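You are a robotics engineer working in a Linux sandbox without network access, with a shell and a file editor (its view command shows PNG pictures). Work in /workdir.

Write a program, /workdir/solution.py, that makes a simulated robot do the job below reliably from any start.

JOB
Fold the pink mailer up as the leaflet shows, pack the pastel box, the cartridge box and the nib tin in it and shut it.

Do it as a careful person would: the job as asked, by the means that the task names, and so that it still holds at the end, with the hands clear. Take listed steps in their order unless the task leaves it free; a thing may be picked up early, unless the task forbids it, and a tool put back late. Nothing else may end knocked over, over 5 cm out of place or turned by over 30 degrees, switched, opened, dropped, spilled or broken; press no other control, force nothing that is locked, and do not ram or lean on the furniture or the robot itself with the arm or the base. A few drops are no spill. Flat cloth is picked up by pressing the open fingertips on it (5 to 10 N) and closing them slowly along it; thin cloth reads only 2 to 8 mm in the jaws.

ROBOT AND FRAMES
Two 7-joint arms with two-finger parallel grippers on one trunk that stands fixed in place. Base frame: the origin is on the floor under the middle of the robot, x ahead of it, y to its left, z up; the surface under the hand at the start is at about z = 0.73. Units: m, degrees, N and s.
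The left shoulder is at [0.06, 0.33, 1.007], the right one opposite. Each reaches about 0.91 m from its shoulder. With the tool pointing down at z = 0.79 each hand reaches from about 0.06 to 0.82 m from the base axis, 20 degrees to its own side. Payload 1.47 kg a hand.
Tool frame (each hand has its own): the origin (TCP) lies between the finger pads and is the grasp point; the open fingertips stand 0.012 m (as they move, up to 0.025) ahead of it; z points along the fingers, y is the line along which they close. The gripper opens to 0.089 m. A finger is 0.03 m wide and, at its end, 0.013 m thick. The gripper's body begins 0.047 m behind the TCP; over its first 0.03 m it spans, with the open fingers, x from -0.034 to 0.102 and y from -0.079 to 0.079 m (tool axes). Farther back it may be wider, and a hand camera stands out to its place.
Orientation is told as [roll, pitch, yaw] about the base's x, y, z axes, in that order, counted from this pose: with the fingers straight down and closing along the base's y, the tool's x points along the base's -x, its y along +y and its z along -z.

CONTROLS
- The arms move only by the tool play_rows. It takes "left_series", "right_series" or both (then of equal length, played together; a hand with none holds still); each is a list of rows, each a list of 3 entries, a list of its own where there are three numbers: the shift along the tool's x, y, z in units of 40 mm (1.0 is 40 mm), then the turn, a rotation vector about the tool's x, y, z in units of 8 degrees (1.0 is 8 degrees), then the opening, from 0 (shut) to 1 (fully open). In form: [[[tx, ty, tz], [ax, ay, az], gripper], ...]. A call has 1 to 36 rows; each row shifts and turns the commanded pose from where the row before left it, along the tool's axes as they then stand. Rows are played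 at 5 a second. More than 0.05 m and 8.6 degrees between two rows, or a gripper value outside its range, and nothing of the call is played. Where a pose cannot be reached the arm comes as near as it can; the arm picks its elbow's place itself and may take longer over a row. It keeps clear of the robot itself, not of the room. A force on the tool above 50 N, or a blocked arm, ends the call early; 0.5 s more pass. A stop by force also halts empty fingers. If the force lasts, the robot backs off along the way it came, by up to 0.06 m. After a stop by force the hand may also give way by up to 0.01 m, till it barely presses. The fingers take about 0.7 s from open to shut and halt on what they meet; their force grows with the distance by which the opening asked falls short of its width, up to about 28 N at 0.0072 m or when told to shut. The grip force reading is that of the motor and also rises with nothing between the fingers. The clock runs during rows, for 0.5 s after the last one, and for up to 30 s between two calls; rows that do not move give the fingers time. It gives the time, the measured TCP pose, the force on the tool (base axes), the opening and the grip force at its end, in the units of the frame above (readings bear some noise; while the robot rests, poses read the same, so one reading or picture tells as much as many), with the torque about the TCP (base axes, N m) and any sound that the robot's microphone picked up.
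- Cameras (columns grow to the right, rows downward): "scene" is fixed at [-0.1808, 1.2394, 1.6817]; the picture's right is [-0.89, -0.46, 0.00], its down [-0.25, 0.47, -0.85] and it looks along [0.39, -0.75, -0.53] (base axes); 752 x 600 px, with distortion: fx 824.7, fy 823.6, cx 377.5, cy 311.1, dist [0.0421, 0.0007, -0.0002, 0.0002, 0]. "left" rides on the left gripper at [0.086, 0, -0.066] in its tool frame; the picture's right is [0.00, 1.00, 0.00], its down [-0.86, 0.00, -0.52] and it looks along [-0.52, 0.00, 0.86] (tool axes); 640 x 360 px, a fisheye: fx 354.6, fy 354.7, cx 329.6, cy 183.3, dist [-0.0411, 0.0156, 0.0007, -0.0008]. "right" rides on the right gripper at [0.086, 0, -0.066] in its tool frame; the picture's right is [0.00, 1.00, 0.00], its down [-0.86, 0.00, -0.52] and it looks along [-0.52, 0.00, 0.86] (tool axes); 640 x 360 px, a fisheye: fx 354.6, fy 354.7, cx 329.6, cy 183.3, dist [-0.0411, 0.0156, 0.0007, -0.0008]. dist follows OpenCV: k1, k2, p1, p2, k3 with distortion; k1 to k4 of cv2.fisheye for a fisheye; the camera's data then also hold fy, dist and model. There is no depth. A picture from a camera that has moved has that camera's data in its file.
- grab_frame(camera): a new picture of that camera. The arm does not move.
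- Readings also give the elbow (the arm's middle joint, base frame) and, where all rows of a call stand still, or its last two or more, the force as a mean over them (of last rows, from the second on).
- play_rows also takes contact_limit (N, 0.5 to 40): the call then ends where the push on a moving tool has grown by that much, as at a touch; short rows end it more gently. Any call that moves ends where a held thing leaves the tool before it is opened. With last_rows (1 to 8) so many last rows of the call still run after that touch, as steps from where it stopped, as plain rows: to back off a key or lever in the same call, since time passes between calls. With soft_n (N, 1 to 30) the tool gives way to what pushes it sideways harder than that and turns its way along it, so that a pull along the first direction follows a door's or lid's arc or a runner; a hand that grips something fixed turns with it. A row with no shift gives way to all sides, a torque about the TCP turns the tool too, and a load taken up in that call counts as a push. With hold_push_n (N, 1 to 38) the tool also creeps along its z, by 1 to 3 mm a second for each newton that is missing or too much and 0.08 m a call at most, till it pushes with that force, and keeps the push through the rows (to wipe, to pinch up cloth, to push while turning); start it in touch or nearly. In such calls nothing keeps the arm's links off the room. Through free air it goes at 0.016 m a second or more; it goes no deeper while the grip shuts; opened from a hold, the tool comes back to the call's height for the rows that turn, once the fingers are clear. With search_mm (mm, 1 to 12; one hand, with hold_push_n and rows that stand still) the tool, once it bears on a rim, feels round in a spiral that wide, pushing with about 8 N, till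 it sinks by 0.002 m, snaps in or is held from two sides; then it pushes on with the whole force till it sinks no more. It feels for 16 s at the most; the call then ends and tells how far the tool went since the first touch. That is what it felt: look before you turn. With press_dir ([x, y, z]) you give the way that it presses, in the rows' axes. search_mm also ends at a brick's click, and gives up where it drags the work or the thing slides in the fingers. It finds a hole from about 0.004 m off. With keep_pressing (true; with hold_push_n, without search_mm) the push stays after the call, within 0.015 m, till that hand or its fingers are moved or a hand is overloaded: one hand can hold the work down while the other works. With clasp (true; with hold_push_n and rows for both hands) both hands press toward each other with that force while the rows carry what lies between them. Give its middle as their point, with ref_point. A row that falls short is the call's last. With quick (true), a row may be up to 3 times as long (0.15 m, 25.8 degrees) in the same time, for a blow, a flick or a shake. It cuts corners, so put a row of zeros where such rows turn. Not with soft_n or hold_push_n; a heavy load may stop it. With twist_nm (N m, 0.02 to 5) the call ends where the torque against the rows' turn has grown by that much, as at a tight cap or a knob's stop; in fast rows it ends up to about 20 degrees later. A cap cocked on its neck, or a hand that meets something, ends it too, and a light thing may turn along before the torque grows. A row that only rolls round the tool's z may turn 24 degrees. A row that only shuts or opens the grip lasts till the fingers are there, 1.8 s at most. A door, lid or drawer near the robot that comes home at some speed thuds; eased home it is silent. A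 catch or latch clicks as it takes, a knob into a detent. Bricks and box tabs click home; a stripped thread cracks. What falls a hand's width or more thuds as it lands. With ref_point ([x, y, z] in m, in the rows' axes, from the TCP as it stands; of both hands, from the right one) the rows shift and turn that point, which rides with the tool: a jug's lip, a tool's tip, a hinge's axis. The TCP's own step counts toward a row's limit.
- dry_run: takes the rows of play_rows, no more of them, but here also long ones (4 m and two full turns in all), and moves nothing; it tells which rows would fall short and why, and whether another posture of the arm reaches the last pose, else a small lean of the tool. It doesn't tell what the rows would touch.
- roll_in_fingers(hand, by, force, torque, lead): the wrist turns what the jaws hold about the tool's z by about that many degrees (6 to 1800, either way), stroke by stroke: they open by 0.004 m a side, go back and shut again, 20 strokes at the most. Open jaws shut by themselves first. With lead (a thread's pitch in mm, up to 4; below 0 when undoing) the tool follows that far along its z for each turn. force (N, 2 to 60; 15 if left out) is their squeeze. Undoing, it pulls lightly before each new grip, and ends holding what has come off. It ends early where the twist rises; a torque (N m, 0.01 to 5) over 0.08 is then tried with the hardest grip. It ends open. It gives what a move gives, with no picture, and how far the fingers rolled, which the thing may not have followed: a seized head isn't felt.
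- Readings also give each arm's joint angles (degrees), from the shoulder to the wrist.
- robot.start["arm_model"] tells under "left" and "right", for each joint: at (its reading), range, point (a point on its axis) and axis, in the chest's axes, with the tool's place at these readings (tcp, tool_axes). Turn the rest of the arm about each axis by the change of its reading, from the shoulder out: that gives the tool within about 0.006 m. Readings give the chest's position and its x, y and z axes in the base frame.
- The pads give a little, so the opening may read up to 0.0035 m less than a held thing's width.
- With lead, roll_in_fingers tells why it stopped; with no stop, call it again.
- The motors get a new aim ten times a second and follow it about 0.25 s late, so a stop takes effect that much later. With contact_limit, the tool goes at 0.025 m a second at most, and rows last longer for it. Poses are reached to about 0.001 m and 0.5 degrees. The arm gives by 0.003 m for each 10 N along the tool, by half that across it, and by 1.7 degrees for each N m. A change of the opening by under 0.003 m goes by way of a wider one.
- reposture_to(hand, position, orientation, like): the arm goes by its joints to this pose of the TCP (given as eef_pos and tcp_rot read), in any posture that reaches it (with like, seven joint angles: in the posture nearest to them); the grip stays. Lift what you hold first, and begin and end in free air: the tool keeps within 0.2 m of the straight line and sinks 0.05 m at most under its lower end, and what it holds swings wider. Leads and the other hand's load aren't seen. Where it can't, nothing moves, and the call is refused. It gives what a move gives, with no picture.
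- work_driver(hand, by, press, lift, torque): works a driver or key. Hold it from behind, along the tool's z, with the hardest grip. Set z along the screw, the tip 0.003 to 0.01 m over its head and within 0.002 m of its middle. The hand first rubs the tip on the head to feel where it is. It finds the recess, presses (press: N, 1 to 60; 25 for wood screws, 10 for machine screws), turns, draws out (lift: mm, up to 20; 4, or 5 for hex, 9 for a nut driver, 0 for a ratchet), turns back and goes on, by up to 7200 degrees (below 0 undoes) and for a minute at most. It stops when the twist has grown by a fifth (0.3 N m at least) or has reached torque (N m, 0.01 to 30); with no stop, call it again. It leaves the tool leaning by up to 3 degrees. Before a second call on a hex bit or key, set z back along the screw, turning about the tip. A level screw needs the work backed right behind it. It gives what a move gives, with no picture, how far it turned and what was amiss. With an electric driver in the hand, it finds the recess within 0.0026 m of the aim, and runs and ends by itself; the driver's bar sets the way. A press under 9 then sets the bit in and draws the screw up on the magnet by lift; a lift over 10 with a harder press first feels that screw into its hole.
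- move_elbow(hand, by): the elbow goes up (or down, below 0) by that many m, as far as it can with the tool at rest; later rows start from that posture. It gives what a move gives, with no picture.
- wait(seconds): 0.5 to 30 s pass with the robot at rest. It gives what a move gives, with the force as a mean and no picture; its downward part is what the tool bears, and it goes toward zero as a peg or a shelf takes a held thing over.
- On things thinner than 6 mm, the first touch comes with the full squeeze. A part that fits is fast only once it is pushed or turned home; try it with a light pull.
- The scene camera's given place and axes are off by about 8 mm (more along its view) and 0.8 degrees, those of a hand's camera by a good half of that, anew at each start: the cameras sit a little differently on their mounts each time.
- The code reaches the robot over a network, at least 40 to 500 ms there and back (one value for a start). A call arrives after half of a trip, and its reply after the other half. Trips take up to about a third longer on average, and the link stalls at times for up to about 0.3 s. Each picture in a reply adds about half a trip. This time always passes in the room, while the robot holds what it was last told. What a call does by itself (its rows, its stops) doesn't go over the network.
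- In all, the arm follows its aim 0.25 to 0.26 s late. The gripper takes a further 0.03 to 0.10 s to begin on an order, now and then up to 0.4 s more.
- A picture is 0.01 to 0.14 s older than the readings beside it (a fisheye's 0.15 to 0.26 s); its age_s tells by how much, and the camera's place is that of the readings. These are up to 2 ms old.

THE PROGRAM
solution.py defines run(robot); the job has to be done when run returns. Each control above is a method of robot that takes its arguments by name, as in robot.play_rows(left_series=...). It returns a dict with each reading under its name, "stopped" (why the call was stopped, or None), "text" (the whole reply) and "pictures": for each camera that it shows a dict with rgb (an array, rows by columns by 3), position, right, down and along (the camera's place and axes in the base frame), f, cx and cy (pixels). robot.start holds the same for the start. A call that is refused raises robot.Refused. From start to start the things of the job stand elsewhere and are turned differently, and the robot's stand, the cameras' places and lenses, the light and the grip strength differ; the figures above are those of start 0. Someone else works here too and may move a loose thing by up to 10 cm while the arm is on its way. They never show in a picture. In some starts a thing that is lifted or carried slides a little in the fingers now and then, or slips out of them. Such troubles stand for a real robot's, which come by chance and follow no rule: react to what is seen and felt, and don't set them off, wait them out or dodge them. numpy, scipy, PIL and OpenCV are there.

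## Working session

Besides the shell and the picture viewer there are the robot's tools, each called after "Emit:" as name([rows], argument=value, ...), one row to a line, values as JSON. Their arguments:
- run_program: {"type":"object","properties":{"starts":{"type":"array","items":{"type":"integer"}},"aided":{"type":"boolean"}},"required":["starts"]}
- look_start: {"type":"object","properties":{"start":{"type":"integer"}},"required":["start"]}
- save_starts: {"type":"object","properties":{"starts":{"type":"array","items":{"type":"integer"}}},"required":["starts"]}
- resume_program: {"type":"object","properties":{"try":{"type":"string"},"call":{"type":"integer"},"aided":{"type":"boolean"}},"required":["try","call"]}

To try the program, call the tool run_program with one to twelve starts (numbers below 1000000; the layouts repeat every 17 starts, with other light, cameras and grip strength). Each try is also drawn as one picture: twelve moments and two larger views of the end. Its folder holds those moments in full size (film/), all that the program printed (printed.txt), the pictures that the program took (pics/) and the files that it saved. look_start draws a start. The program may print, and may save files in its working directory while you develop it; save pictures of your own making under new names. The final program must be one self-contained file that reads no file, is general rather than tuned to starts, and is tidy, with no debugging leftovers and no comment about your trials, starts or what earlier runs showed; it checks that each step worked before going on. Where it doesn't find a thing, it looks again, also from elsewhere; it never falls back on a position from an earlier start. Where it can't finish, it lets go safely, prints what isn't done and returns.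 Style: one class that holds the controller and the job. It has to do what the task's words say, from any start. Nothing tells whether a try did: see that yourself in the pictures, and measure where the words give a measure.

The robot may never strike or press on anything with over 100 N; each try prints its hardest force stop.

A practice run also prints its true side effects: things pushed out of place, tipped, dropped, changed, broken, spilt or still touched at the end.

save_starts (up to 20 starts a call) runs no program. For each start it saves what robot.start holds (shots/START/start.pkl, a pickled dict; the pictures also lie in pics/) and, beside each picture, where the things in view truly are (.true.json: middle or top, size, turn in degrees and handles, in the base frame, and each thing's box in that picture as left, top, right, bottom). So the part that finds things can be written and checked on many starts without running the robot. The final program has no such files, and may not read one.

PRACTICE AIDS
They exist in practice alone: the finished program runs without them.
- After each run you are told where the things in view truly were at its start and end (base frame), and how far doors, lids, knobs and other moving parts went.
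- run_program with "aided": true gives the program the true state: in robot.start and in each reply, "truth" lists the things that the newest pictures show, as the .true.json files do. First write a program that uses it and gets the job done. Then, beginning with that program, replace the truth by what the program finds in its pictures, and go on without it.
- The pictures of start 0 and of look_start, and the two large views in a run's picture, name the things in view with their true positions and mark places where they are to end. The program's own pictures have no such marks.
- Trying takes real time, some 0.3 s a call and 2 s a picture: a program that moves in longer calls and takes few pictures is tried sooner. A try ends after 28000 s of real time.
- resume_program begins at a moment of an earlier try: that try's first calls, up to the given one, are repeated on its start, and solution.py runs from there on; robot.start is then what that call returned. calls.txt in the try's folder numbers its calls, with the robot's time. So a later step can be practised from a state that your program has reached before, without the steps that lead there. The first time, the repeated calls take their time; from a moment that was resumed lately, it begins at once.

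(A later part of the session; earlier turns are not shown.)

```bash
cd /workdir; sed -n 700,1010p job.py
```

```text
    def set_down(self, hand, frame, size, grip, rise):
        """Lowers the held thing to this height, or till it touches, and opens the fingers."""
        self.move(hand, self.grip_pose(frame, size, grip, size[1] - 12, rise, 4), contact_limit=6)
        self.load.pop(hand, None)
        loose = self.aim[hand]._replace(gap=size[1] + 7)
        self.move(hand, loose, loose, loose, shifted(loose, 16 * UP, 8))

    def clear_site(self):
        """Moves each thing that lies in the way, or lies badly for packing, to where it can wait."""
        for _ in range(12):
            astray = [name for name, frame in self.things.items()
                      if name not in self.parked and (sample_map(self.parking(name, 'left'), flat(frame.origin)) < -8
                                                      or self.packing_grip(name)[2] > 10)]
            if not astray:
                return
            self.park(max(astray, key=lambda name: self.things[name].origin[0]))
        raise RuntimeError('the things could not be cleared out of the way')

    def park(self, name):
        hand, start, goal, grip = self.plan_parking(name)
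        size = THINGS[name]
        self.make_way(OTHER[hand])
        if self.pick(hand, name, start, grip, 120):
            if not self.fly(hand, self.grip_pose(goal, size, grip, size[1] - 12, 20), 90):
                self.set_down(hand, goal, size, grip, 0.5 + abs(grip[2]) / 3)
            seen = self.find_thing([self.snap(hand, self.grip_pose(goal, size, (0, 0, 0), OPEN, 110), 100)], name)
            self.things[name] = seen or self.seek(name, (flat(start.origin) + flat(goal.origin)) / 2)
            if hand == 'left' and np.linalg.norm(self.things[name].origin - goal.origin) < 15:
                self.parked.add(name)

    def stow(self, name, grip, x, rise):
        """Carries the held thing in under the tuck, and sets it down where the jaws have room."""
        size = THINGS[name]

        def place(x, y):
            return Frame(point(self.box, x, y, CARD), self.box.axes @ turn(UP, -90))

        def held(x, y, rise):
            return self.grip_pose(place(x, y), size, grip, size[1] - 12, rise, 20)
        entry, depth = size[0] / 2 - 48, size[0] / 2 - 36
        if not (self.fly('left', held(-235, -30, 75), 90) or
                self.move('left', held(-140, -44, 75), held(x, -44, 75), held(x, entry, 70), held(x, entry, 30), held(x, depth, 20))):
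            self.set_down('left', place(x, depth), size, grip, rise)
        self.leave_box()

    def leave_box(self):
        x, y, z = (tip(self.aim['left']) - self.box.origin) @ self.box.axes
        if abs(x) < 160 and abs(y) < 100:
            self.move('left', *(stance(self.box, spot, -90, (0, -12), self.aim['left'].gap)
                                for spot in ((x, min(y, -25), max(z, 45)), (x, -35, max(z, 80)), (x, -80, 110))))

    def packed_at(self, name):
        """Looks down into the mailer; gives the thing's place across it, or None if it is not in there."""
        frame = self.find_thing([self.snap('left', stance(self.box, (0, 10, 205), -90), 205)], name, 0.6)
        if frame:
            x, y, _ = (frame.origin - self.box.origin) @ self.box.axes
            if abs(x) < 66 and abs(y) < 36:
                return x
        return None

    def shove(self, name, start, goal):
        """Slides a thing along the mailer's floor with the shut fingers, to make room for the next."""
        size = THINGS[name]

        def finger(x, back, depth, step=4):
            spot = (x - np.sign(goal) * (size[1] / 2 + back), -22, CARD + size[2] - depth)
            return stance(self.box, spot, -90, (0, -12), 0, (0, -15), step)
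        self.fly('left', stance(self.box, (start, -80, 110), -90, (0, -12)), 205)
        self.move('left', shifted(finger(start, 10, -60, 25), -10 * self.box.axes[:, 1]), finger(start, 10, -6, 15), finger(start, 10, 3),
                  finger(start, 3, 3), finger(start, 6, 3), finger(start, 6, 9), finger(goal, 12.2, 9, 6), rest=1)
        self.move('left', finger(goal, 16, 9), finger(goal, 16, -8, 8))
        self.leave_box()

    # Placing the blank

    def leaflet_foot(self):
        """A frame on the foot of what stands behind the blank, x pointing into it, and the blank's outline in that frame."""
        rim = flat(self.box.origin) + flat(self.box.axes[:, 0]) * along_outline(OUTLINE, 4)
        corner = rim[rim.real.argmax()]
        behind = self.blocked & (MAP.real > corner.real - 70) | (MAP.real > corner.real + 100)
        border = MAP[behind.argmax(0), range(MAP_SHAPE[1])][abs(MAP.imag[0] - corner.imag) < 140]
        clear, yaw = max((np.percentile(((border - corner) / flat(heading(yaw))).real, 20), yaw) for yaw in range(-9, 10))
        foot = corner + clear * flat(heading(yaw))
        return inner(self.table, foot.real, foot.imag, yaw), (rim - foot) / flat(heading(yaw))

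    def free_blank(self, foot, rim):
        """Squeezes the blank's corner out from under the leaflet, between two fingers that slide along its foot."""
        near, deepest = rim.imag[rim.real > -28], rim.imag[rim.real > rim.real.max() - 16]
        starts = {'left': near.max() + 28, 'right': near.min() - 28}
        ends = {hand: (deepest.min() + deepest.max()) / 2 - 38 * SIDE[hand] for hand in HANDS}

        def finger(hand, y):
            reach = flat(SHOULDER[hand] - point(foot, 0, y, 0))
            way = 180 + SIDE[hand] * max(18, SIDE[hand] * np.angle(-reach, True))
            lean = np.interp(abs(reach), (840, 950), (32, 56))
            x = np.interp(lean, (32, 56), (-18, -7)) - max(0, 10 - abs(y - starts[hand]) / 2)
            return stance(foot, (x, y, 0), way - 180, lean * heading(way)[:2], 0, 15 * heading(way)[:2], 2)
        for hand in HANDS:
            self.make_way(hand)
        for hand in HANDS:
            pose = finger(hand, starts[hand])
            self.fly(hand, shifted(pose, vec(-20, 0, 40)), 150)
            self.move(hand, shifted(pose, 12 * UP, 12), *self.land(hand, pose, 2), rest=1)
        places = dict(starts)
        for hand in HANDS * 70:
            left = {each: SIDE[each] * (ends[each] - places[each]) for each in HANDS}
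            if max(left.values()) < 1:
                break
            felt = self.force(hand) @ foot.axes
            drag = -SIDE[hand] * felt[1]
            advance = min(left[hand], np.clip((30 - drag) / 3, -2, 4) * left[hand] / max(left.values()))
            places[hand] += SIDE[hand] * advance
            pose = finger(hand, places[hand])
            sink = (pose.p - self.aim[hand].p)[2] + np.clip((12 + 0.5 * drag - felt[2]) / 3, -3, 3)
            if self.move(hand, shifted(pose, (0.3 * heading(azimuth(SHOULDER[hand] - pose.p)) - UP) * sink, 2), rest=2):
                places[hand] = ((tip(self.aim[hand]) - tip(pose)) @ foot.axes)[1] + places[hand]
        for hand in HANDS:
            pose = self.measured(hand)._replace(gap=0)
            self.move(hand, shifted(pose, vec(0, -8 * SIDE[hand], 4), 4), shifted(pose, vec(-40, -40 * SIDE[hand], 90)))

    def choose_site(self):
        """The front wall is to overhang the table's edge; the side flaps need finger room there and farther in."""
        self.room = distances(self.blocked)
        near, far = self.edge + 80, max(480, self.edge + 80)
        rim = -1j * along_outline(OUTLINE, 16)
        swept = np.concatenate([near + rim] + [x + rim[rim.real < 105] for x in np.linspace(near, far, 4)])
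        y = max(range(-260, 160, 4), key=lambda y: min(46, self.clearance(swept + 1j * y).min()) - 0.02 * abs(y + 25))
        self.site, self.bench = complex(near + BALANCE.imag, y), complex(far, y)

    def place_blank(self):
        """Pushes the blank to the site, with a look after each push."""
        for _ in range(24):
            self.reckon_room()
            if self.misplacement(*self.balance()) < 14:
                return
            push = self.plan_push()
            require(push, 'no push brings the blank to the front of the table')
            self.make_way(OTHER[push[0]])
            self.push_blank(*push)
            self.track_blank()
        raise RuntimeError('the blank did not come to the front of the table')

    def track_blank(self):
        middle = self.balance()[0]
        hand = min(HANDS, key=lambda hand: abs(middle - flat(SHOULDER[hand])))
        pictures = [self.overlook(hand, middle)]
        share, doubt = self.fit([(self.search(pictures, [(*self.box.origin[:2], azimuth(self.box.axes[:, 0]))]), pictures)])
        if share < 0.8 or doubt > 2:
            self.calibrate(500 - 65j, 300)

    def clearance(self, spots):
        """How far spots of the table (complex numbers) are from things that must not be touched."""
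        return sample_map(self.room, spots)

    def misplacement(self, middle, yaw):
        return np.hypot(abs(middle - self.site), 200 * np.angle(np.exp(1j * (yaw + np.pi / 2))))

    def balance(self):
        return complex(*point(self.box, 0, BALANCE.imag, 0)[:2]), np.radians(azimuth(self.box.axes[:, 0]))

    def plan_push(self):
        """The first push (hand, number, length) of a short series that brings the blank to the work site."""
        spot, inward, direction, curve = (v[None, :, None] for v in pushes())
        lengths = vec(0, 8, 16, 28, 44, 62, 82, 104, 128, 154, 182)
        rim = along_outline(OUTLINE, 24) - BALANCE
        middle, yaw = (np.array([v]) for v in self.balance())
        first, best = None, (np.inf, None)
        for depth in range(1, 8):
            middles, yaws = pushed(middle[:, None, None], yaw[:, None, None], direction, curve, lengths)
            spin = np.exp(1j * yaws)
            finger = middles + spin * (spot - BALANCE - 14 * inward * (lengths == 0))
            room = self.clearance(middles[..., None] + spin[..., None] * rim).min(-1)
            free = (room >= np.minimum(room[..., :1], 14)) & (middles.real > self.edge + 70)
            free &= (self.clearance(finger) > 30) & (finger.real > max(self.edge, 240))
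            reach = [abs(finger - complex(*SHOULDER[hand][:2])) for hand in HANDS]
            able = [np.logical_and.accumulate(free & (r > 240) & (r < 700), -1) for r in reach]
            cost = np.where((able[0] | able[1]) & (lengths > 0), self.misplacement(middles, yaws), np.inf).ravel()
            order = np.argsort(cost)[:np.isfinite(cost).sum()]
            if not len(order):
                break
            middles, yaws = middles.ravel()[order], yaws.ravel()[order]
            grain = max(6, min(30, cost[order[0]] / 4))
            cells = np.round(np.c_[middles.real, middles.imag, 150 * yaws] / grain)
            keep = np.sort(np.unique(cells, axis=0, return_index=True)[1])[:70]
            parent, number, length = np.unravel_index(order[keep], finger.shape)
            if first is None:
                left = able[0] & (~able[1] | (reach[0] < reach[1]))
                first = np.c_[~left[parent, number, length], number, lengths[length]]
            else:
                first = first[parent]
            middle, yaw = middles[keep], yaws[keep]
            score = max(cost[order[0]], 8) + 6 * depth
            if score < best[0]:
                best = score, first[0]
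            if cost[order[0]] < 12:
                break
        return None if best[1] is None else (HANDS[int(best[1][0])], int(best[1][1]), best[1][2])

    def push_blank(self, hand, number, length):
        spot, inward, direction, curve = (v[number] for v in pushes())
        middles, yaws = pushed(*self.balance(), direction, curve, np.linspace(0, length, int(length // 30) + 2))
        track = middles + np.exp(1j * yaws) * (spot - BALANCE)
        track = np.r_[track[0] - 14 * inward * np.exp(1j * yaws[0]), track]
        half = len(track) // 2
        outward = np.angle(track[half] - complex(*SHOULDER[hand][:2]), True)

        def awkward(flip):
            camera = np.degrees(yaws) + flip
            lens = track[1:] + 100 * np.exp(1j * np.radians(camera))
            crowded = (self.clearance(lens) < 10) & (cos(camera) > 0.3) | (lens.real < 200)
            return abs(wrap(camera[half] - outward)) + 200 * crowded.any()
        cameras = np.degrees(np.r_[yaws[0], yaws]) + min((0, 180), key=awkward)
        poses = [stance(self.table, (z.real, z.imag, 0), camera) for z, camera in zip(track, cameras)]
        self.fly(hand, shifted(poses[0], 20 * UP), 100, cameras[half] - cameras[0])
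        self.move(hand, *self.land(hand, poses[0], 3))
        self.press(hand, -UP, 6)
        sunk = self.aim[hand].p - poses[0].p
        self.move(hand, *(shifted(pose, sunk, 6.5) for pose in poses[1:]))
        away = -6 * inward * np.exp(1j * yaws[-1])
        self.move(hand, shifted(poses[-1], vec(away.real, away.imag, 0), 4), shifted(poses[-1], vec(away.real, away.imag, 25)))
        yaw = yaws[-1]
        origin = middles[-1] - BALANCE * np.exp(1j * yaw)
        self.box = inner(self.table, origin.real, origin.imag, np.degrees(yaw))

    # Folding

    def half(self, hand):
        """The mailer's frame, mirrored so that +x is this hand's side."""
        return Frame(self.box.origin, self.box.axes @ np.diag([SIDE[hand], 1, 1]))

    def meet_edge(self, hand, pose, outward, newtons, height, on_table=True):
        """Brings a finger down beside a flat flap and leans it on the flap's edge; gives the aim's offset."""
        beside = shifted(pose, 8 * outward)
        self.fly(hand, shifted(beside, 20 * UP), height)
        self.move(hand, *self.land(hand, beside, 1), rest=2)
        self.move(hand, shifted(self.aim[hand], -6 * outward, 4), shifted(self.aim[hand], -11 * outward, 2), rest=2)
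        for _ in range(5):
            felt = self.force(hand)
            rise = np.clip((felt[2] - 2.5) / 6, -1, 1) * on_table
            advance = np.clip((newtons - felt @ outward) / 1.8, -3, 5)
            if abs(rise) < 0.35 and abs(advance) < 0.8:
                break
            self.move(hand, shifted(self.aim[hand], rise * UP - advance * outward, 2), rest=2)
        return (self.aim[hand].p - pose.p) @ outward, (self.aim[hand].p - pose.p)[2]

    def pin_floor(self, hand, x=46, y=-4, lean=(15, -5), gap=4):
        self.hold(hand, stance(self.half(hand), (x, y, CARD), 0, lean, gap, (15, 0)), 110)

    def let_go(self, hand):
        """Takes a pinning finger off the card and the hand out of the way."""
        pose = self.measured(hand)._replace(gap=self.aim[hand].gap)
        self.move(hand, shifted(pose, 3 * UP, 4), shifted(pose, -100 * pose.R[:, 2]))
        self.busy.discard(hand)

    def raise_front(self, hand):
        hinge = inner(self.half(hand), 30, -49, -90)

        def pad(angle, depth, length=55):
            lean = np.interp(angle, (20, 70), (8, 3))
            x, _, z = on_flap(angle, length, depth)
            return stance(hinge, (x, 0, z), 90, (lean, 0), OPEN, (OPEN / 2, 0), 14)
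        short, _ = self.meet_edge(hand, pad(0, 6), hinge.axes[:, 0], 5, 100, False)
        self.move(hand, *(pad(angle, 7, 55 + short) for angle in (3, 8, 15, 23, 32)), pad(45, 7, 55 + short / 2),
                  pad(58, 7), pad(70, 8), pad(80, 10), *(pad(angle, 11) for angle in range(90, 151, 10)),
                  shifted(pad(150, 11), hinge.axes @ vec(-2, 0, -5), 4))
        self.dwell(30)
        self.move(hand, *(pad(angle, 11) for angle in (135, 120, 105, 90)), pad(78, 5), shifted(pad(72, 0), 30 * UP))
        self.folds.update({'front wall': 90, 'left front ear': -18, 'right front ear': -18})

    def pinch_ear(self, hand):
        """Lifts a back ear by its edge and takes it between the fingers; tells whether it is there."""
        hinge = inner(self.half(hand), 85, 71, 0)

        def pad(angle, depth, gap=56, back=0, length=45):
            return stance(hinge, on_flap(angle, length, depth), 90, (gap / 16, back), gap, (gap / 2, 0), 14)
        short, low = self.meet_edge(hand, pad(0, CARD / 2), hinge.axes[:, 0], 7, 100)
        self.move(hand, *(pad(angle, CARD / 2 - low, length=45 + short) for angle in (1, 3, 6, 10, 15, 20, 26, 32, 39, 46)),
                  pad(58, 3, length=45 + short / 2), pad(70, 4), pad(80, 12), pad(88, 22, back=15), pad(88, 26, back=30))
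        grip = stance(hinge, (0, 0, 20), 90, (0, 30))
        self.move(hand, *(pad(88, 26, gap, 30) for gap in (40, 25, 12)), grip, rest=4)
        return self.measured(hand).gap > CARD / 2

    def crank_back(self, hand, *stops):
        """Turns the back wall by its pinched ear, through these angles of the wall and the ear."""
        hinge, crease = inner(self.half(hand), 85, 71, 0), inner(self.half(hand), 85, 49, 90)
        grip = stance(hinge, (0, 0, 20), 90, (0, 30))
        wall, ear = np.array(stops).T
        marks = np.r_[0, np.cumsum(np.hypot(np.diff(wall), np.diff(ear)))]
        self.move(hand, *(swung(swung(grip, hinge, np.interp(mark, marks, ear) - 90), crease, np.interp(mark, marks, wall))
                          for mark in np.linspace(0, marks[-1], int(marks[-1] // 7) + 2)[1:]), swing=7.5, rest=1)

    def release_ear(self, hand):
        loose = self.aim[hand]._replace(gap=30)
        clear = shifted(loose, -50 * loose.R[:, 2])
        self.move(hand, loose, loose, loose, clear, shifted(clear, self.half(hand).axes @ vec(70, 0, 190), 45))
        self.home(hand, stance(self.half(hand), (250, 0, 230), 0, gap=30))

    def slide_box(self, hand, goal):
        """Drags the box by its front wall to another place."""
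        def grip(frame, gap, z=22):
            return stance(frame, (30 * SIDE[hand], -49, z), 90 - 90 * SIDE[hand], gap=gap, step=14)
        self.fly(hand, shifted(grip(self.box, 50, 70), -6 * self.box.axes[:, 1]), 110)
        self.move(hand, grip(self.box, 50), grip(self.box, 20), grip(self.box, 0), rest=4)
        self.move(hand, grip(goal, 0), rest=2)
        self.move(hand, grip(goal, 44), grip(goal, 44), grip(goal, 44), grip(goal, 44, 90))
        self.box = goal

    def fold_back_ear(self, hand):
        """Swings a back ear in till it nearly lies on its wall."""
        def finger(x, y, z=24):
            return stance(self.half(hand), (x + 14, y, z), 0, (26, -27), step=14)
```

```bash
cd /workdir; sed -n 1010,1345p job.py; cat dev.py; cat lg.sh
```

```text
            return stance(self.half(hand), (x + 14, y, z), 0, (26, -27), step=14)
        self.fly(hand, finger(150, 92), 110)
        sweep = (122, 92), (120, 60), (114, 42), (105, 31), (93, 23), (80, 18), (68, 20), (59, 26), (56, 30)
        self.move(hand, *(finger(*stop) for stop in sweep))
        self.dwell(6)
        self.move(hand, finger(59, 21, 26), finger(68, 12, 30), finger(82, 6, 36), finger(104, 6, 44), finger(140, 0, 60))
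        self.folds.update({hand + ' back ear': 84, 'back wall': 78})

    def fold_front_ear(self, hand):
        """Swings a front ear in with one finger, while the other backs its wall."""
        half = self.half(hand)

        def jaws(x, inside, outside, z=22):
            return stance(half, (85 + x, -49 - (inside + outside) / 2, z), 0, gap=outside - inside, step=14)
        self.fly(hand, jaws(33, 47, 97, 50), 100)
        self.move(hand, *(jaws(*stop) for stop in ((33, 47, 97), (33, 5, 55), (31, -12, 38), (22, -24, 26), (5, -27, 23),
                                                   (-10, -24, 10), (-20, -17, 3), (-24, -10, 1))), rest=3)
        self.move(hand, *(jaws(*stop) for stop in ((-20, -19, 1), (-8, -26, 1), (8, -28, 2), (25, -28, 6), (50, -28, 10))))
        self.folds[hand + ' front ear'] = 90

    def raise_side(self, hand):
        """Stands the inner wall up by its edge, then lifts the outer wall by the fold between the two."""
        half = self.half(hand)
        top, foot, inward = inner(half, 146.5, -5, 0), inner(half, 88, -5, 0), -half.axes[:, 0]
        arc = (1, 3, 6, 10, 15, 20, 26, 32, 39, 46)

        def finger(hinge, spot, lean=0, step=12):
            return stance(hinge, spot, 0, (lean, 0), 0, (-15, 0), step)
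        short, low = self.meet_edge(hand, finger(top, on_flap(0, 59, CARD / 2)), -inward, 9, 110)
        self.move(hand, *(finger(top, on_flap(angle, 59 + short, CARD / 2 - low)) for angle in arc),
                  *(finger(top, on_flap(*stop)) for stop in ((58, 56, 4), (70, 57, 14), (80, 57, 30))),
                  finger(foot, (68, 0, 8)), finger(foot, (68, 0, low + 1), step=2.5), finger(foot, (59, 0, low + 1), step=3), rest=1)
        self.press(hand, inward, 10, 0.45, 6)
        reach = (foot.origin - tip(self.aim[hand])) @ inward - 15
        self.move(hand, *(finger(foot, on_flap(angle, reach, CARD / 2 - low)) for angle in arc),
                  *(finger(foot, on_flap(*stop)) for stop in ((56, 55, 4), (66, 56, 7), (76, 56, 10), (84, 56, 12))), rest=1)
        self.move(hand, finger(half, (165, -5, 42), step=20), finger(half, (215, -15, 110), step=40))
        self.folds.update({hand + ' outer wall': 40, hand + ' wall top': 12, hand + ' inner wall': 68})

    def square_back(self, hand):
        """Pushes the back wall inward, by the lid's top, till its ears stand on the floor."""
        def behind(y, z):
            return stance(self.half(hand), (0, y, z), 0, part=(0, -12), step=14)
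        self.fly(hand, behind(125, 215), 215)
        self.move(hand, behind(125, 180), behind(26, 180), rest=8)
        self.move(hand, behind(80, 180), behind(80, 215))
        self.fly(hand, stance(self.half(hand), (170, -20, 215), 0), 215)
        self.folds.update({'back wall': 88, 'lid': 1})

    def unclamp(self, hand):
        pose = self.measured(hand)._replace(gap=24)
        self.move(hand, pose._replace(gap=0, step=4), pose, pose, pose, shifted(pose, 70 * UP),
                  shifted(pose, self.half(hand).axes @ vec(110, 0, 100), 40))
        self.busy.discard(hand)

    def jaws(self, hand, x, y, z, gap, lean=0, step=10):
        """The slanted jaws over a side wall, told by the inner fingertip."""
        half = self.half(hand)
        pose = stance(half, (x, y, z), 90, (0, -np.interp(lean, (0, 20), (42, 36))), gap, (-gap / 2, 0))
        return swung(pose, Frame(point(half, x, y, z), half.axes), -lean, step)

    def astride(self, hand, z, gap, step=10):
        return self.jaws(hand, 85.5 - gap / 2, 28, z, gap, step=step)

    def roll_side(self, hand):
        """Sweeps the inner wall over with one finger, while the other comes down behind the outer wall."""
        self.fly(hand, self.jaws(hand, 180, 4, 76, 54, 32), 110)
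        sweep = ((140, 4, 76, 54, 32), (112, 4, 84, 54, 32), (68, 4, 86, 54, 32), (53, 4, 72, 50, 22), (50, 6, 56, 45, 10),
                 (51, 12, 46, 40))
        self.move(hand, *(self.jaws(hand, *stop) for stop in sweep), rest=1)

    def latch_side(self, hand):
        """Squeezes both walls upright, then presses on the fold with the palm till the tab snaps into its slot."""
        half = self.half(hand)
        self.roll_side(hand)
        self.move(hand, *(self.jaws(hand, 91 - gap, 28, 29, gap) for gap in (29, 24, 20, 16)), self.astride(hand, 29, 11),
                  self.astride(hand, 29, 2), rest=3)
        self.move(hand, *[self.astride(hand, 29, 8.5)] * 3)
        clicks = self.clicks
        for z in (13, 10, 7, 4, 2, 0):
            self.move(hand, self.jaws(hand, 80, 28, z, 8.5, step=2.5), rest=1)
            if self.clicks > clicks or self.force(hand)[2] > 40:
                break
        self.move(hand, self.astride(hand, 22, 24), self.astride(hand, 30, 24), self.jaws(hand, 74, -10, 105, 24, step=25),
                  self.jaws(hand, 180, -20, 200, 24, step=45))
        self.home(hand, stance(half, (250, 0, 230), 0, gap=24))
        self.folds.update(zip((hand + ' outer wall', hand + ' wall top', hand + ' inner wall'),
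                              (90, 83, 97) if self.clicks > clicks else (55, 37, 73)))

    def hold_side(self, hand):
        """Holds the box by a finished side wall."""
        self.busy.add(hand)
        def jaws(z, gap, step=14):
            return stance(self.half(hand), (84.5, -22, z), -90, (0, -14), gap, step=step)
        self.fly(hand, shifted(jaws(100, 34), 110 * self.half(hand).axes[:, 0]), 110)
        self.move(hand, jaws(80, 34, 35), jaws(30, 34), jaws(30, 20), jaws(30, 0), rest=3)
        self.move(hand, jaws(28, 0, 2))
        require(abs(self.measured(hand).gap - 9.5) < 3, f'the {hand} wall is not in the fingers')

    def lid(self, hand):
        """The frame of the standing lid: z runs up from the foot of the back wall, y points out of its back."""
        half = self.half(hand)
        return Frame(point(half, 0, 49, CARD / 2), half.axes @ turn((1, 0, 0), -self.lid_lean))

    def from_side(self, hand, camera):
        """Lays the tool over, beside the lid."""
        self.home(hand, stance(self.half(hand), (240, 40, 230), camera))
        self.move(hand, stance(self.lid(hand), (170, 0, 180), camera, (78, 0), 44), swing=12, quick=True)

    def fold_tuck(self, hand):
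        """Rolls the tuck flap over by its side edge: not far, since its spring is what holds the lid shut."""
        lid = self.lid(hand)
        crease = Frame(point(lid, 0, CARD / 2, 149.5), lid.axes[:, [2, 0, 1]] * (1, 1, -1))

        def jaws(x, gap, angle):
            return swung(stance(lid, (x, 0, 176.5), 0, (78, 0), gap), crease, angle)
        self.move(hand, jaws(54, 44, 0), jaws(54, 20, 0), jaws(54, 0, 0), rest=3)
        require(self.measured(hand).gap > CARD / 2, 'the tuck flap is not in the fingers')
        self.move(hand, *(jaws(54, 0, angle) for angle in range(7, 113, 7)), swing=7.5, rest=1)
        self.move(hand, jaws(54, 0, 70), *[jaws(54, 24, 62)] * 2, jaws(135, 24, 62), swing=7.5)
        self.move(hand, *(stance(lid, (170, 0, 170), camera, (78, 0), 24, step=40) for camera in (0, 90, 180)), swing=20, quick=True)
        self.folds['tuck'] = 58

    def fold_wing(self, hand):
        """Sweeps a wing round with the front finger, then squeezes it flat against the lid."""
        lid = self.lid(hand)

        def jaws(x, y, gap=0, z=96):
            return stance(lid, (77.3 + x, y + 7 + gap / 2, z), 180, (78, 0), gap, step=10)
        sweep = ((33, -15), (29, -35), (20, -40), (10, -40), (8, -40, 20), (8, -40, 38), (-8, -40, 38), (-22, -34, 30), (-30, -26, 21),
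                 (-30, -16, 10), (-30, -8.3))
        for _ in range(3):
            self.move(hand, jaws(90, 10)._replace(step=25), jaws(34, 10)._replace(step=25))
            self.move(hand, *(jaws(*stop) for stop in sweep), rest=3)
            doubled = self.measured(hand).gap > 1.7 * CARD
            self.move(hand, jaws(-28, -24, 20), jaws(-10, -36, 32), jaws(30, -36, 32), jaws(90, -36, 32, 130)._replace(step=25))
            if doubled:
                self.folds[hand + ' wing'] = 94
                return
        raise RuntimeError(f'the {hand} wing would not fold')

    def stand_up(self, hand):
        self.move(hand, stance(self.lid(hand), (190, 0, 200), 180, (78, 0), self.aim[hand].gap))
        self.home(hand, stance(self.half(hand), (250, 0, 230), 0))

    def pin_side(self, hand):
        """Holds the box down by the top of a side wall, clear of the lid's way."""
        self.hold(hand, stance(self.half(hand), (88.5, 0, 57.5), 0, (20, 0), 56, (-9, 0)), 190, 26)

    def shut_lid(self, hand):
        """The back finger pushes the lid down; on the way the front one bends the tuck in past the front wall."""
        half = self.half(hand)

        def on_lid(angle, off=0):
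            return complex(48, 56.3) + complex(52.5, -CARD / 2 - off) * np.exp(1j * np.radians(90 + angle))

        def jaws(angle, lean, gap, off=0, step=8):
            back = on_lid(angle, off)
            return stance(half, (25, back.real, back.imag), 0, (-3, -lean), gap, (0, gap / 2), step)

        def astride(angle, fold):
            span = (42 + complex(28, -CARD / 2) * np.exp(1j * np.radians(fold)) + CARD / 2 * 1j) * np.exp(1j * np.radians(angle - 90))
            return jaws(angle, np.angle(span, True), abs(span))
        start = jaws(-6, -20, 86, 14)
        self.fly(hand, shifted(start, -60 * start.R[:, 2]), 210)
        self.move(hand, start._replace(step=20), *(jaws(angle, -20, 86) for angle in (-4, 10, 24, 36)), rest=1)
        self.move(hand, jaws(42, -28, 63), *(astride(*stop) for stop in ((44, 58), (45, 72), (46, 86), (48, 100), (52, 108))), rest=1)
        self.move(hand, astride(60, 110), astride(69, 110), rest=1)
        self.move(hand, jaws(71, 11, 50), jaws(76, 0, 58), jaws(84, -8, 62), jaws(90, -8, 62, step=4), rest=1)
        self.press(hand, -UP, 8)

        def front(y, z, step):
            return stance(half, (25, y, z), 0, (-3, -14), 62, (0, -31), step)
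        self.move(hand, jaws(90, -8, 62, 5, 4), front(-72, 60, 10), front(-70, 47, 6), front(-50.5, 47, 4), rest=1)
        self.move(hand, front(-62, 52, 6), front(-62, 130, 25))
        self.folds.update({'lid': 90, 'tuck': 88, 'front wall': 89, 'back wall': 90})

    # The job

    def attempt(self, hand, action, crease, least, y=-70, remedy=None):
        """Repeats a fold till the pictures show its crease at the least angle or more."""
        for again in range(3):
            if again and remedy:
                remedy(hand)
            action(hand)
            self.locate(hand, [crease], y)
            if self.folds[crease] >= least:
                return
        raise RuntimeError(f'the {crease} would not stay folded')

    def bring_box(self, x):
        goal = inner(self.table, x, self.bench.imag, -90)
        for _ in range(3):
            if np.linalg.norm(goal.origin - self.box.origin) < 25 and abs(wrap(azimuth(self.box.axes[:, 0]) + 90)) < 5:
                return
            self.slide_box('right', goal)
            self.locate('right')
        raise RuntimeError('the mailer could not be slid to where the hands have room')

    def prepare(self):
        for tries in range(4):
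            self.survey()
            foot, rim = self.leaflet_foot()
            if rim.real.max() < 8:
                break
            require(tries < 3, 'the blank is caught under the leaflet')
            self.free_blank(foot, rim)
        self.choose_site()
        self.clear_site()
        self.place_blank()
        self.calibrate(self.site, 220)

    def fold_front(self):
        self.locate('right')
        self.pin_floor('left', 59, 25, (24, 5), 12)
        self.locate('right')
        self.attempt('right', self.raise_front, 'front wall', 78)
        self.let_go('left')
        self.locate('left')
        self.bring_box(min(self.bench.real, self.edge + 160))

    def fold_back(self):
        self.pin_floor('left', 59, 25, (24, 5), 12)
        for tries in range(3):
            self.locate('right')
            if self.pinch_ear('right'):
                break
            self.release_ear('right')
            require(tries < 2, 'the back wall could not be taken by its ear')
        self.let_go('left')
        self.hold('left', stance(self.half('left'), (172, 0, CARD), 0, (12, 0)), 110)
        self.crank_back('right', (0, 90), (45, 90), (70, 50), (85, 0), (100, -22), (125, -32), (157, -37))
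        self.dwell(28)
        self.crank_back('right', (157, -37), (125, -30), (100, -12), (94, -5))
        self.release_ear('right')
        self.folds.update({'back wall': 88, 'lid': 0, 'right back ear': -6, 'left back ear': -18})
        self.locate('right', ['back wall'])
        require(self.folds['back wall'] > 70, 'the back wall would not stay up')
        self.let_go('left')
        self.locate('left')
        self.bring_box(self.bench.real)

    def fold_ears(self, hand):
        self.pin_floor(OTHER[hand])
        self.locate(hand)
        self.attempt(hand, self.fold_back_ear, hand + ' back ear', 65)
        self.attempt(hand, self.fold_front_ear, hand + ' front ear', 65, 40)
        if hand == 'right':
            self.let_go('left')
            self.locate('left')

    def fold_side(self, hand):
        if hand == 'left':
            self.square_back(hand)
        else:
            self.pin_floor('left')
        self.locate(hand)
        self.attempt(hand, self.raise_side, hand + ' outer wall', 22)
        self.attempt(hand, self.latch_side, hand + ' outer wall', 78, remedy=self.square_back)
        self.let_go(OTHER[hand])
        self.locate(OTHER[hand])

    def fold_lid_flaps(self):
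        for hand in HANDS:
            self.hold_side(OTHER[hand])
            self.locate(hand)
            self.from_side(hand, 0 if hand == 'left' else 180)
            if hand == 'left':
                self.fold_tuck(hand)
            self.fold_wing(hand)
            self.unclamp(OTHER[hand])
            self.stand_up(hand)
            self.locate(hand)

    def pack_thing(self, name, entry, goal):
        for _ in range(6):
            self.reckon_room(name)
            frame, grip, _ = self.packing_grip(name)
            if not self.pick('left', name, frame, grip, 185):
                continue
            self.stow(name, grip, entry, 0.5 if entry != goal else 13.5)
            x = self.packed_at(name)
            if x is not None:
                del self.things[name]
                if entry != goal:
                    self.shove(name, x, goal)
                return
            self.things[name] = self.seek(name, flat(point(self.box, -200, 0, 0)))
        raise RuntimeError(f'the {name} could not be packed')

    def pack(self):
        self.pin_side('right')
        for name, entry, goal in (('pastel box', -14, -44.5), ('cartridge box', 20, 49.5), ('nib tin', 5, 5)):
            self.locate('left')
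            self.pack_thing(name, entry, goal)

    def shut(self):
        self.locate('left')
        self.shut_lid('left')
        self.let_go('right')
        self.locate('right', ['lid'])
        require(self.folds['lid'] > 75, 'the lid would not stay shut')

    def steps(self):
        return [('laying the blank out', self.prepare), ('the front wall', self.fold_front), ('the back wall', self.fold_back),
                ('the right ears', self.fold_ears, 'right'), ('the left ears', self.fold_ears, 'left'),
                ('the left wall', self.fold_side, 'left'), ('the right wall', self.fold_side, 'right'),
                ('the tuck flap and wings', self.fold_lid_flaps), ('packing', self.pack), ('shutting the lid', self.shut)]

    def withdraw(self):
        """Sets down what is held, opens the fingers and draws both hands back."""
        for hand in HANDS:
            if self.load.pop(hand, None):
                self.move(hand, shifted(self.aim[hand], -140 * UP, 5), contact_limit=5)
            pose = self.measured(hand)
            pose = pose._replace(gap=min(OPEN, pose.gap + 14))
            if tip(pose)[2] < self.table.origin[2] + 200:
                self.move(hand, pose, pose, shifted(pose, -100 * pose.R[:, 2], 15))

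    def work(self):
        steps = self.steps()
        for number, (_, step, *arguments) in enumerate(steps):
            try:
                step(*arguments)
            except (RuntimeError, self.robot.Refused) as trouble:
                self.withdraw()
                print(f'Stopped: {trouble}. Not done: {", ".join(step[0] for step in steps[number:])}.')
                return
        print('The mailer is folded, packed and shut.')


def run(robot):
    MailerJob(robot).work()
import os,sys,pickle,time,traceback
from job import *
np.set_printoptions(precision=1,suppress=True,linewidth=200)
PIV={'front wall':(0,-49),'back wall':(0,49),'right outer wall':(88,0),'left outer wall':(-88,0)}
FLATPIV={'lid':((0,104),['back wall']),'tuck':((0,198.5),['back wall','lid']),'right inner wall':((150,0),['right outer wall']),'left inner wall':((-150,0),['left outer wall'])}
def pl(b): return np.r_[b.origin[:2],azimuth(b.axes[:,0])]
def ab(k): return ''.join(w[0] for w in k.split()) if 'wing' not in k else k[0]+'wi'
def tidy(T): return {t['name'].replace('pink mailer ','').replace('lid wing','wing').replace('tuck flap','tuck'):t for t in T}
def true_box(t):
    m=t.get('pink mailer')
    if not m: return None
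    A=[(0,0)];Bp=[m['centre'][:2]]
    for k,v in PIV.items():
        if k in t: A.append(v); Bp.append(t[k]['pivot'][:2])
    for k,(v,pre) in FLATPIV.items():
        if k in t and all(p in t and abs(t[p]['now'])<4 for p in pre): A.append(v); Bp.append(t[k]['pivot'][:2])
    A=np.array(A,float); Bp=1000*np.array(Bp); a=A-A.mean(0); b=Bp-Bp.mean(0)
    y0=np.radians(m['yaw']); W=2*60**2
    yaw=np.degrees(np.arctan2((a[:,0]*b[:,1]-a[:,1]*b[:,0]).sum()+W*np.sin(y0),(a*b).sum()+W*np.cos(y0)))
    return Frame(vec(*(Bp.mean(0)-turn(UP,yaw)[:2,:2]@A.mean(0)),730),turn(UP,yaw))
def caller():
    f=sys._getframe(2); n=[]
    while f and len(n)<3:
        if f.f_code.co_name not in ('send','move','run','attempt','<module>','<listcomp>','<genexpr>','go','locate','snap','picture') and 'job' in f.f_code.co_filename: n.append('%s:%d'%(f.f_code.co_name,f.f_lineno))
        f=f.f_back
    return '<'.join(n[:2])
class Spy:
    def __init__(s,robot): s.r=robot; s.n=0; s.start=robot.start; s.Refused=robot.Refused; s.last=None
    def __getattr__(s,k):
        def call(**kw):
            s.n+=1; s.last=getattr(s.r,k)(**kw); return s.last
        return call
class Dev(MailerJob):
    OVERRIDE=True
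    def __init__(s,robot):
        if 'left_eef_pos' not in robot.start: robot.start=robot.wait(seconds=0.5)
        super().__init__(Spy(robot)); s.stage=0; s.truth={}; s.looks=[]; s.wall=time.time()
        best=None
        for f in os.listdir('/workdir/aims'):
            if not f.startswith('k'): continue
            v=np.array(f[1:-4].split('_'),float)
            d=np.abs(v[1:]-s.key()[1:]).max()+abs(v[0]-s.key()[0])*0.3
            if d<3 and (best is None or d<best[0]): best=(d,f)
        if best and s.reply['time']>0:
            s.__dict__.update(pickle.load(open('/workdir/aims/'+best[1],'rb'))); s.robot.n=s.calls; print('restored %.1f'%best[0],s.stage)
    def key(s): return np.r_[s.reply['time'],[1000*v for h in HANDS for v in s.reply[h+'_eef_pos']]]
    def say(s,*a): print(*a,file=open('log.txt','a'))
    def mark(s,tag):
        s.reply=s.robot.wait(seconds=0.5); s.calls=s.robot.n
        pickle.dump({k:v for k,v in s.__dict__.items() if k not in('robot','reply','looks','wall','debug','room')},open('/workdir/aims/k'+'_'.join('%.1f'%v for v in s.key())+'.pkl','wb'))
        s.say('MARK',tag,'call',s.robot.n,'t',s.reply['time'],'wall %.0f'%(time.time()-s.wall))
    def log(s,h,trouble=None):
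        notes=' '.join(l for l in s.reply['text'].split('\n') if l and not l.startswith(('time','left_','right_','chest','left joints','right joints','stops so far')))
        c=caller()
        if trouble or 'sound' in notes or 'click' in notes or 'heard' in notes: s.say('! ',s.robot.n,h,c,notes[:200])
        m=s.measured(h); a=s.aim[h]; F=s.box or s.table
        s.say(f'  {s.robot.n} {h[0]} t={s.reply["time"]:.0f} {c} tip={(tip(m)-F.origin)@F.axes} err={(m.p-a.p)@F.axes} F={s.force(h)@F.axes} gap={m.gap:.1f} q={[round(v) for v in s.reply[h+"_joint angles"]]} el={1000*s.reply[h+"_elbow"][2]:.0f} oF={s.force(OTHER[h])@F.axes}')
    def send(s,h,path,**kw):
        t=super().send(h,path,**kw); s.log(h,t); return t
    def home(s,h,p): super().home(h,p); s.log(h)
    def picture(s,h):
        p=super().picture(h); s.truth=tidy(s.robot.last.get('truth',[]))
        s.looks.append(dict(n=s.robot.n,hand=h,box=s.box,folds=dict(s.folds),mount=s.mount,wood=dict(s.wood),truth=s.truth,by=caller(),things=dict(s.things)))
        pickle.dump(s.looks,open('looks.pkl','wb')); return p
    def peek(s,tag,cams=('scene',)):
        t={}
        for c in cams: t.update(tidy(s.robot.grab_frame(camera=c).get('truth',[])))
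        b=true_box(t); m=t.get('pink mailer',{})
        for k,pan in (('back wall','lid'),):
            if k not in t and pan in t and b: v=(1000*vec(*t[pan]['pivot'])-b.origin)@b.axes; t[k]={'now':np.degrees(np.arctan2(v[2]-1.3,v[1]-49))}
        l='PEEK %d %s %s tilt %s '%(s.robot.n,tag,b and pl(b),m.get('tilt'))+' '.join('%s=%.0f'%(ab(k),t[k]['now']) for k in PANELS if abs(t.get(k,{}).get('now',0))>2)
        s.say(l)
    def fit(s,sittings,*a,**kw):
        q=super().fit(sittings,*a,**kw); t=true_box(s.truth)
        e=np.r_[(s.box.origin-t.origin)@t.axes[:,:2],wrap(pl(s.box)[2]-pl(t)[2])] if t else None
        ang=' '.join('%s=%s/%s'%(ab(k),'%.0f'%s.folds[k] if k in s.folds else '','%.0f'%s.truth[k]['now'] if k in s.truth else '') for k in PANELS if k in s.folds or abs(s.truth.get(k,{}).get('now',0))>2)
        s.say('SEE',s.robot.n,sittings[-1][1][-1].hand[0],caller(),pl(s.box),'err',e,'q=%.2f/%.1f'%q,ang)
        return q
    def locate(s,h,*a,**kw):
        try: super().locate(h,*a,**kw)
        except RuntimeError:
            if not(s.OVERRIDE and s.truth): raise
            s.say('!  LOST')
        t=true_box(s.truth)
        if s.OVERRIDE and t:
            if np.linalg.norm(s.box.origin-t.origin)>4 or abs(wrap(pl(s.box)[2]-pl(t)[2]))>2.5: s.say('!  OVERRIDE'); s.box=t
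            for k,v in s.truth.items():
                if k in s.folds and abs(s.folds[k]-v['now'])>18: s.say('!  FOLD',k,round(s.folds[k]),v['now']); s.folds[k]=v['now']
    def set_down(s,h,frame,size,grip,rise):
        t=tidy(s.robot.grab_frame(camera=h).get('truth',[]))
        for k in THINGS:
            if THINGS[k]==size and k in t:
                m=s.measured(h); want=s.grip_pose(frame,size,grip,size[1]-12)
                s.say('INHAND',s.robot.n,k,'off',((1000*vec(*t[k]['centre'])-m.p)@m.R-(point(frame,0,0,size[2]/2)-want.p)@want.R),'yaw',round(wrap(2*(t[k]['yaw']-azimuth(frame.axes[:,0])))/2),'tilt',t[k]['tilt'])
        super().set_down(h,frame,size,grip,rise)
    def find_thing(s,pictures,name,*a):
        f=super().find_thing(pictures,name,*a); t=s.truth.get(name)
        s.say('THING',s.robot.n,name,caller(),f and pl(f),'%.2f'%s.debug,t and (t['centre'],t['yaw'],t['tilt'])); return f
    def push_blank(s,*a):
        super().push_blank(*a); s.say('PUSH',a,pl(s.box))
    def go(s,until=99):
        S=s.steps()
        try:
            while s.stage<min(until,len(S)):
                _,f,*a=S[s.stage]; f(*a); s.stage+=1; s.mark('after %s %s'%(f.__name__,a))
            s.peek('end',('scene','right')); print('DONE',s.stage)
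        except Exception as e:
            s.say('! ',traceback.format_exc()); print('FAILED',S[s.stage][0],repr(e)[:200]); s.robot.grab_frame(camera='scene')
#!/bin/bash
# lg.sh RUNDIR [all]
f=$(ls -d /workdir/runs/$1*)
for d in $f; do echo "== $d"; if [ -z "$2" ]; then grep -v "^  " $d/log.txt | grep -v "let_go.*left the tool" | cut -c1-250; else cut -c1-230 $d/log.txt | sed -e 's/ el=[0-9]*//' | awk "/$2/,/${3:-ZZZ}/"; fi; done
```

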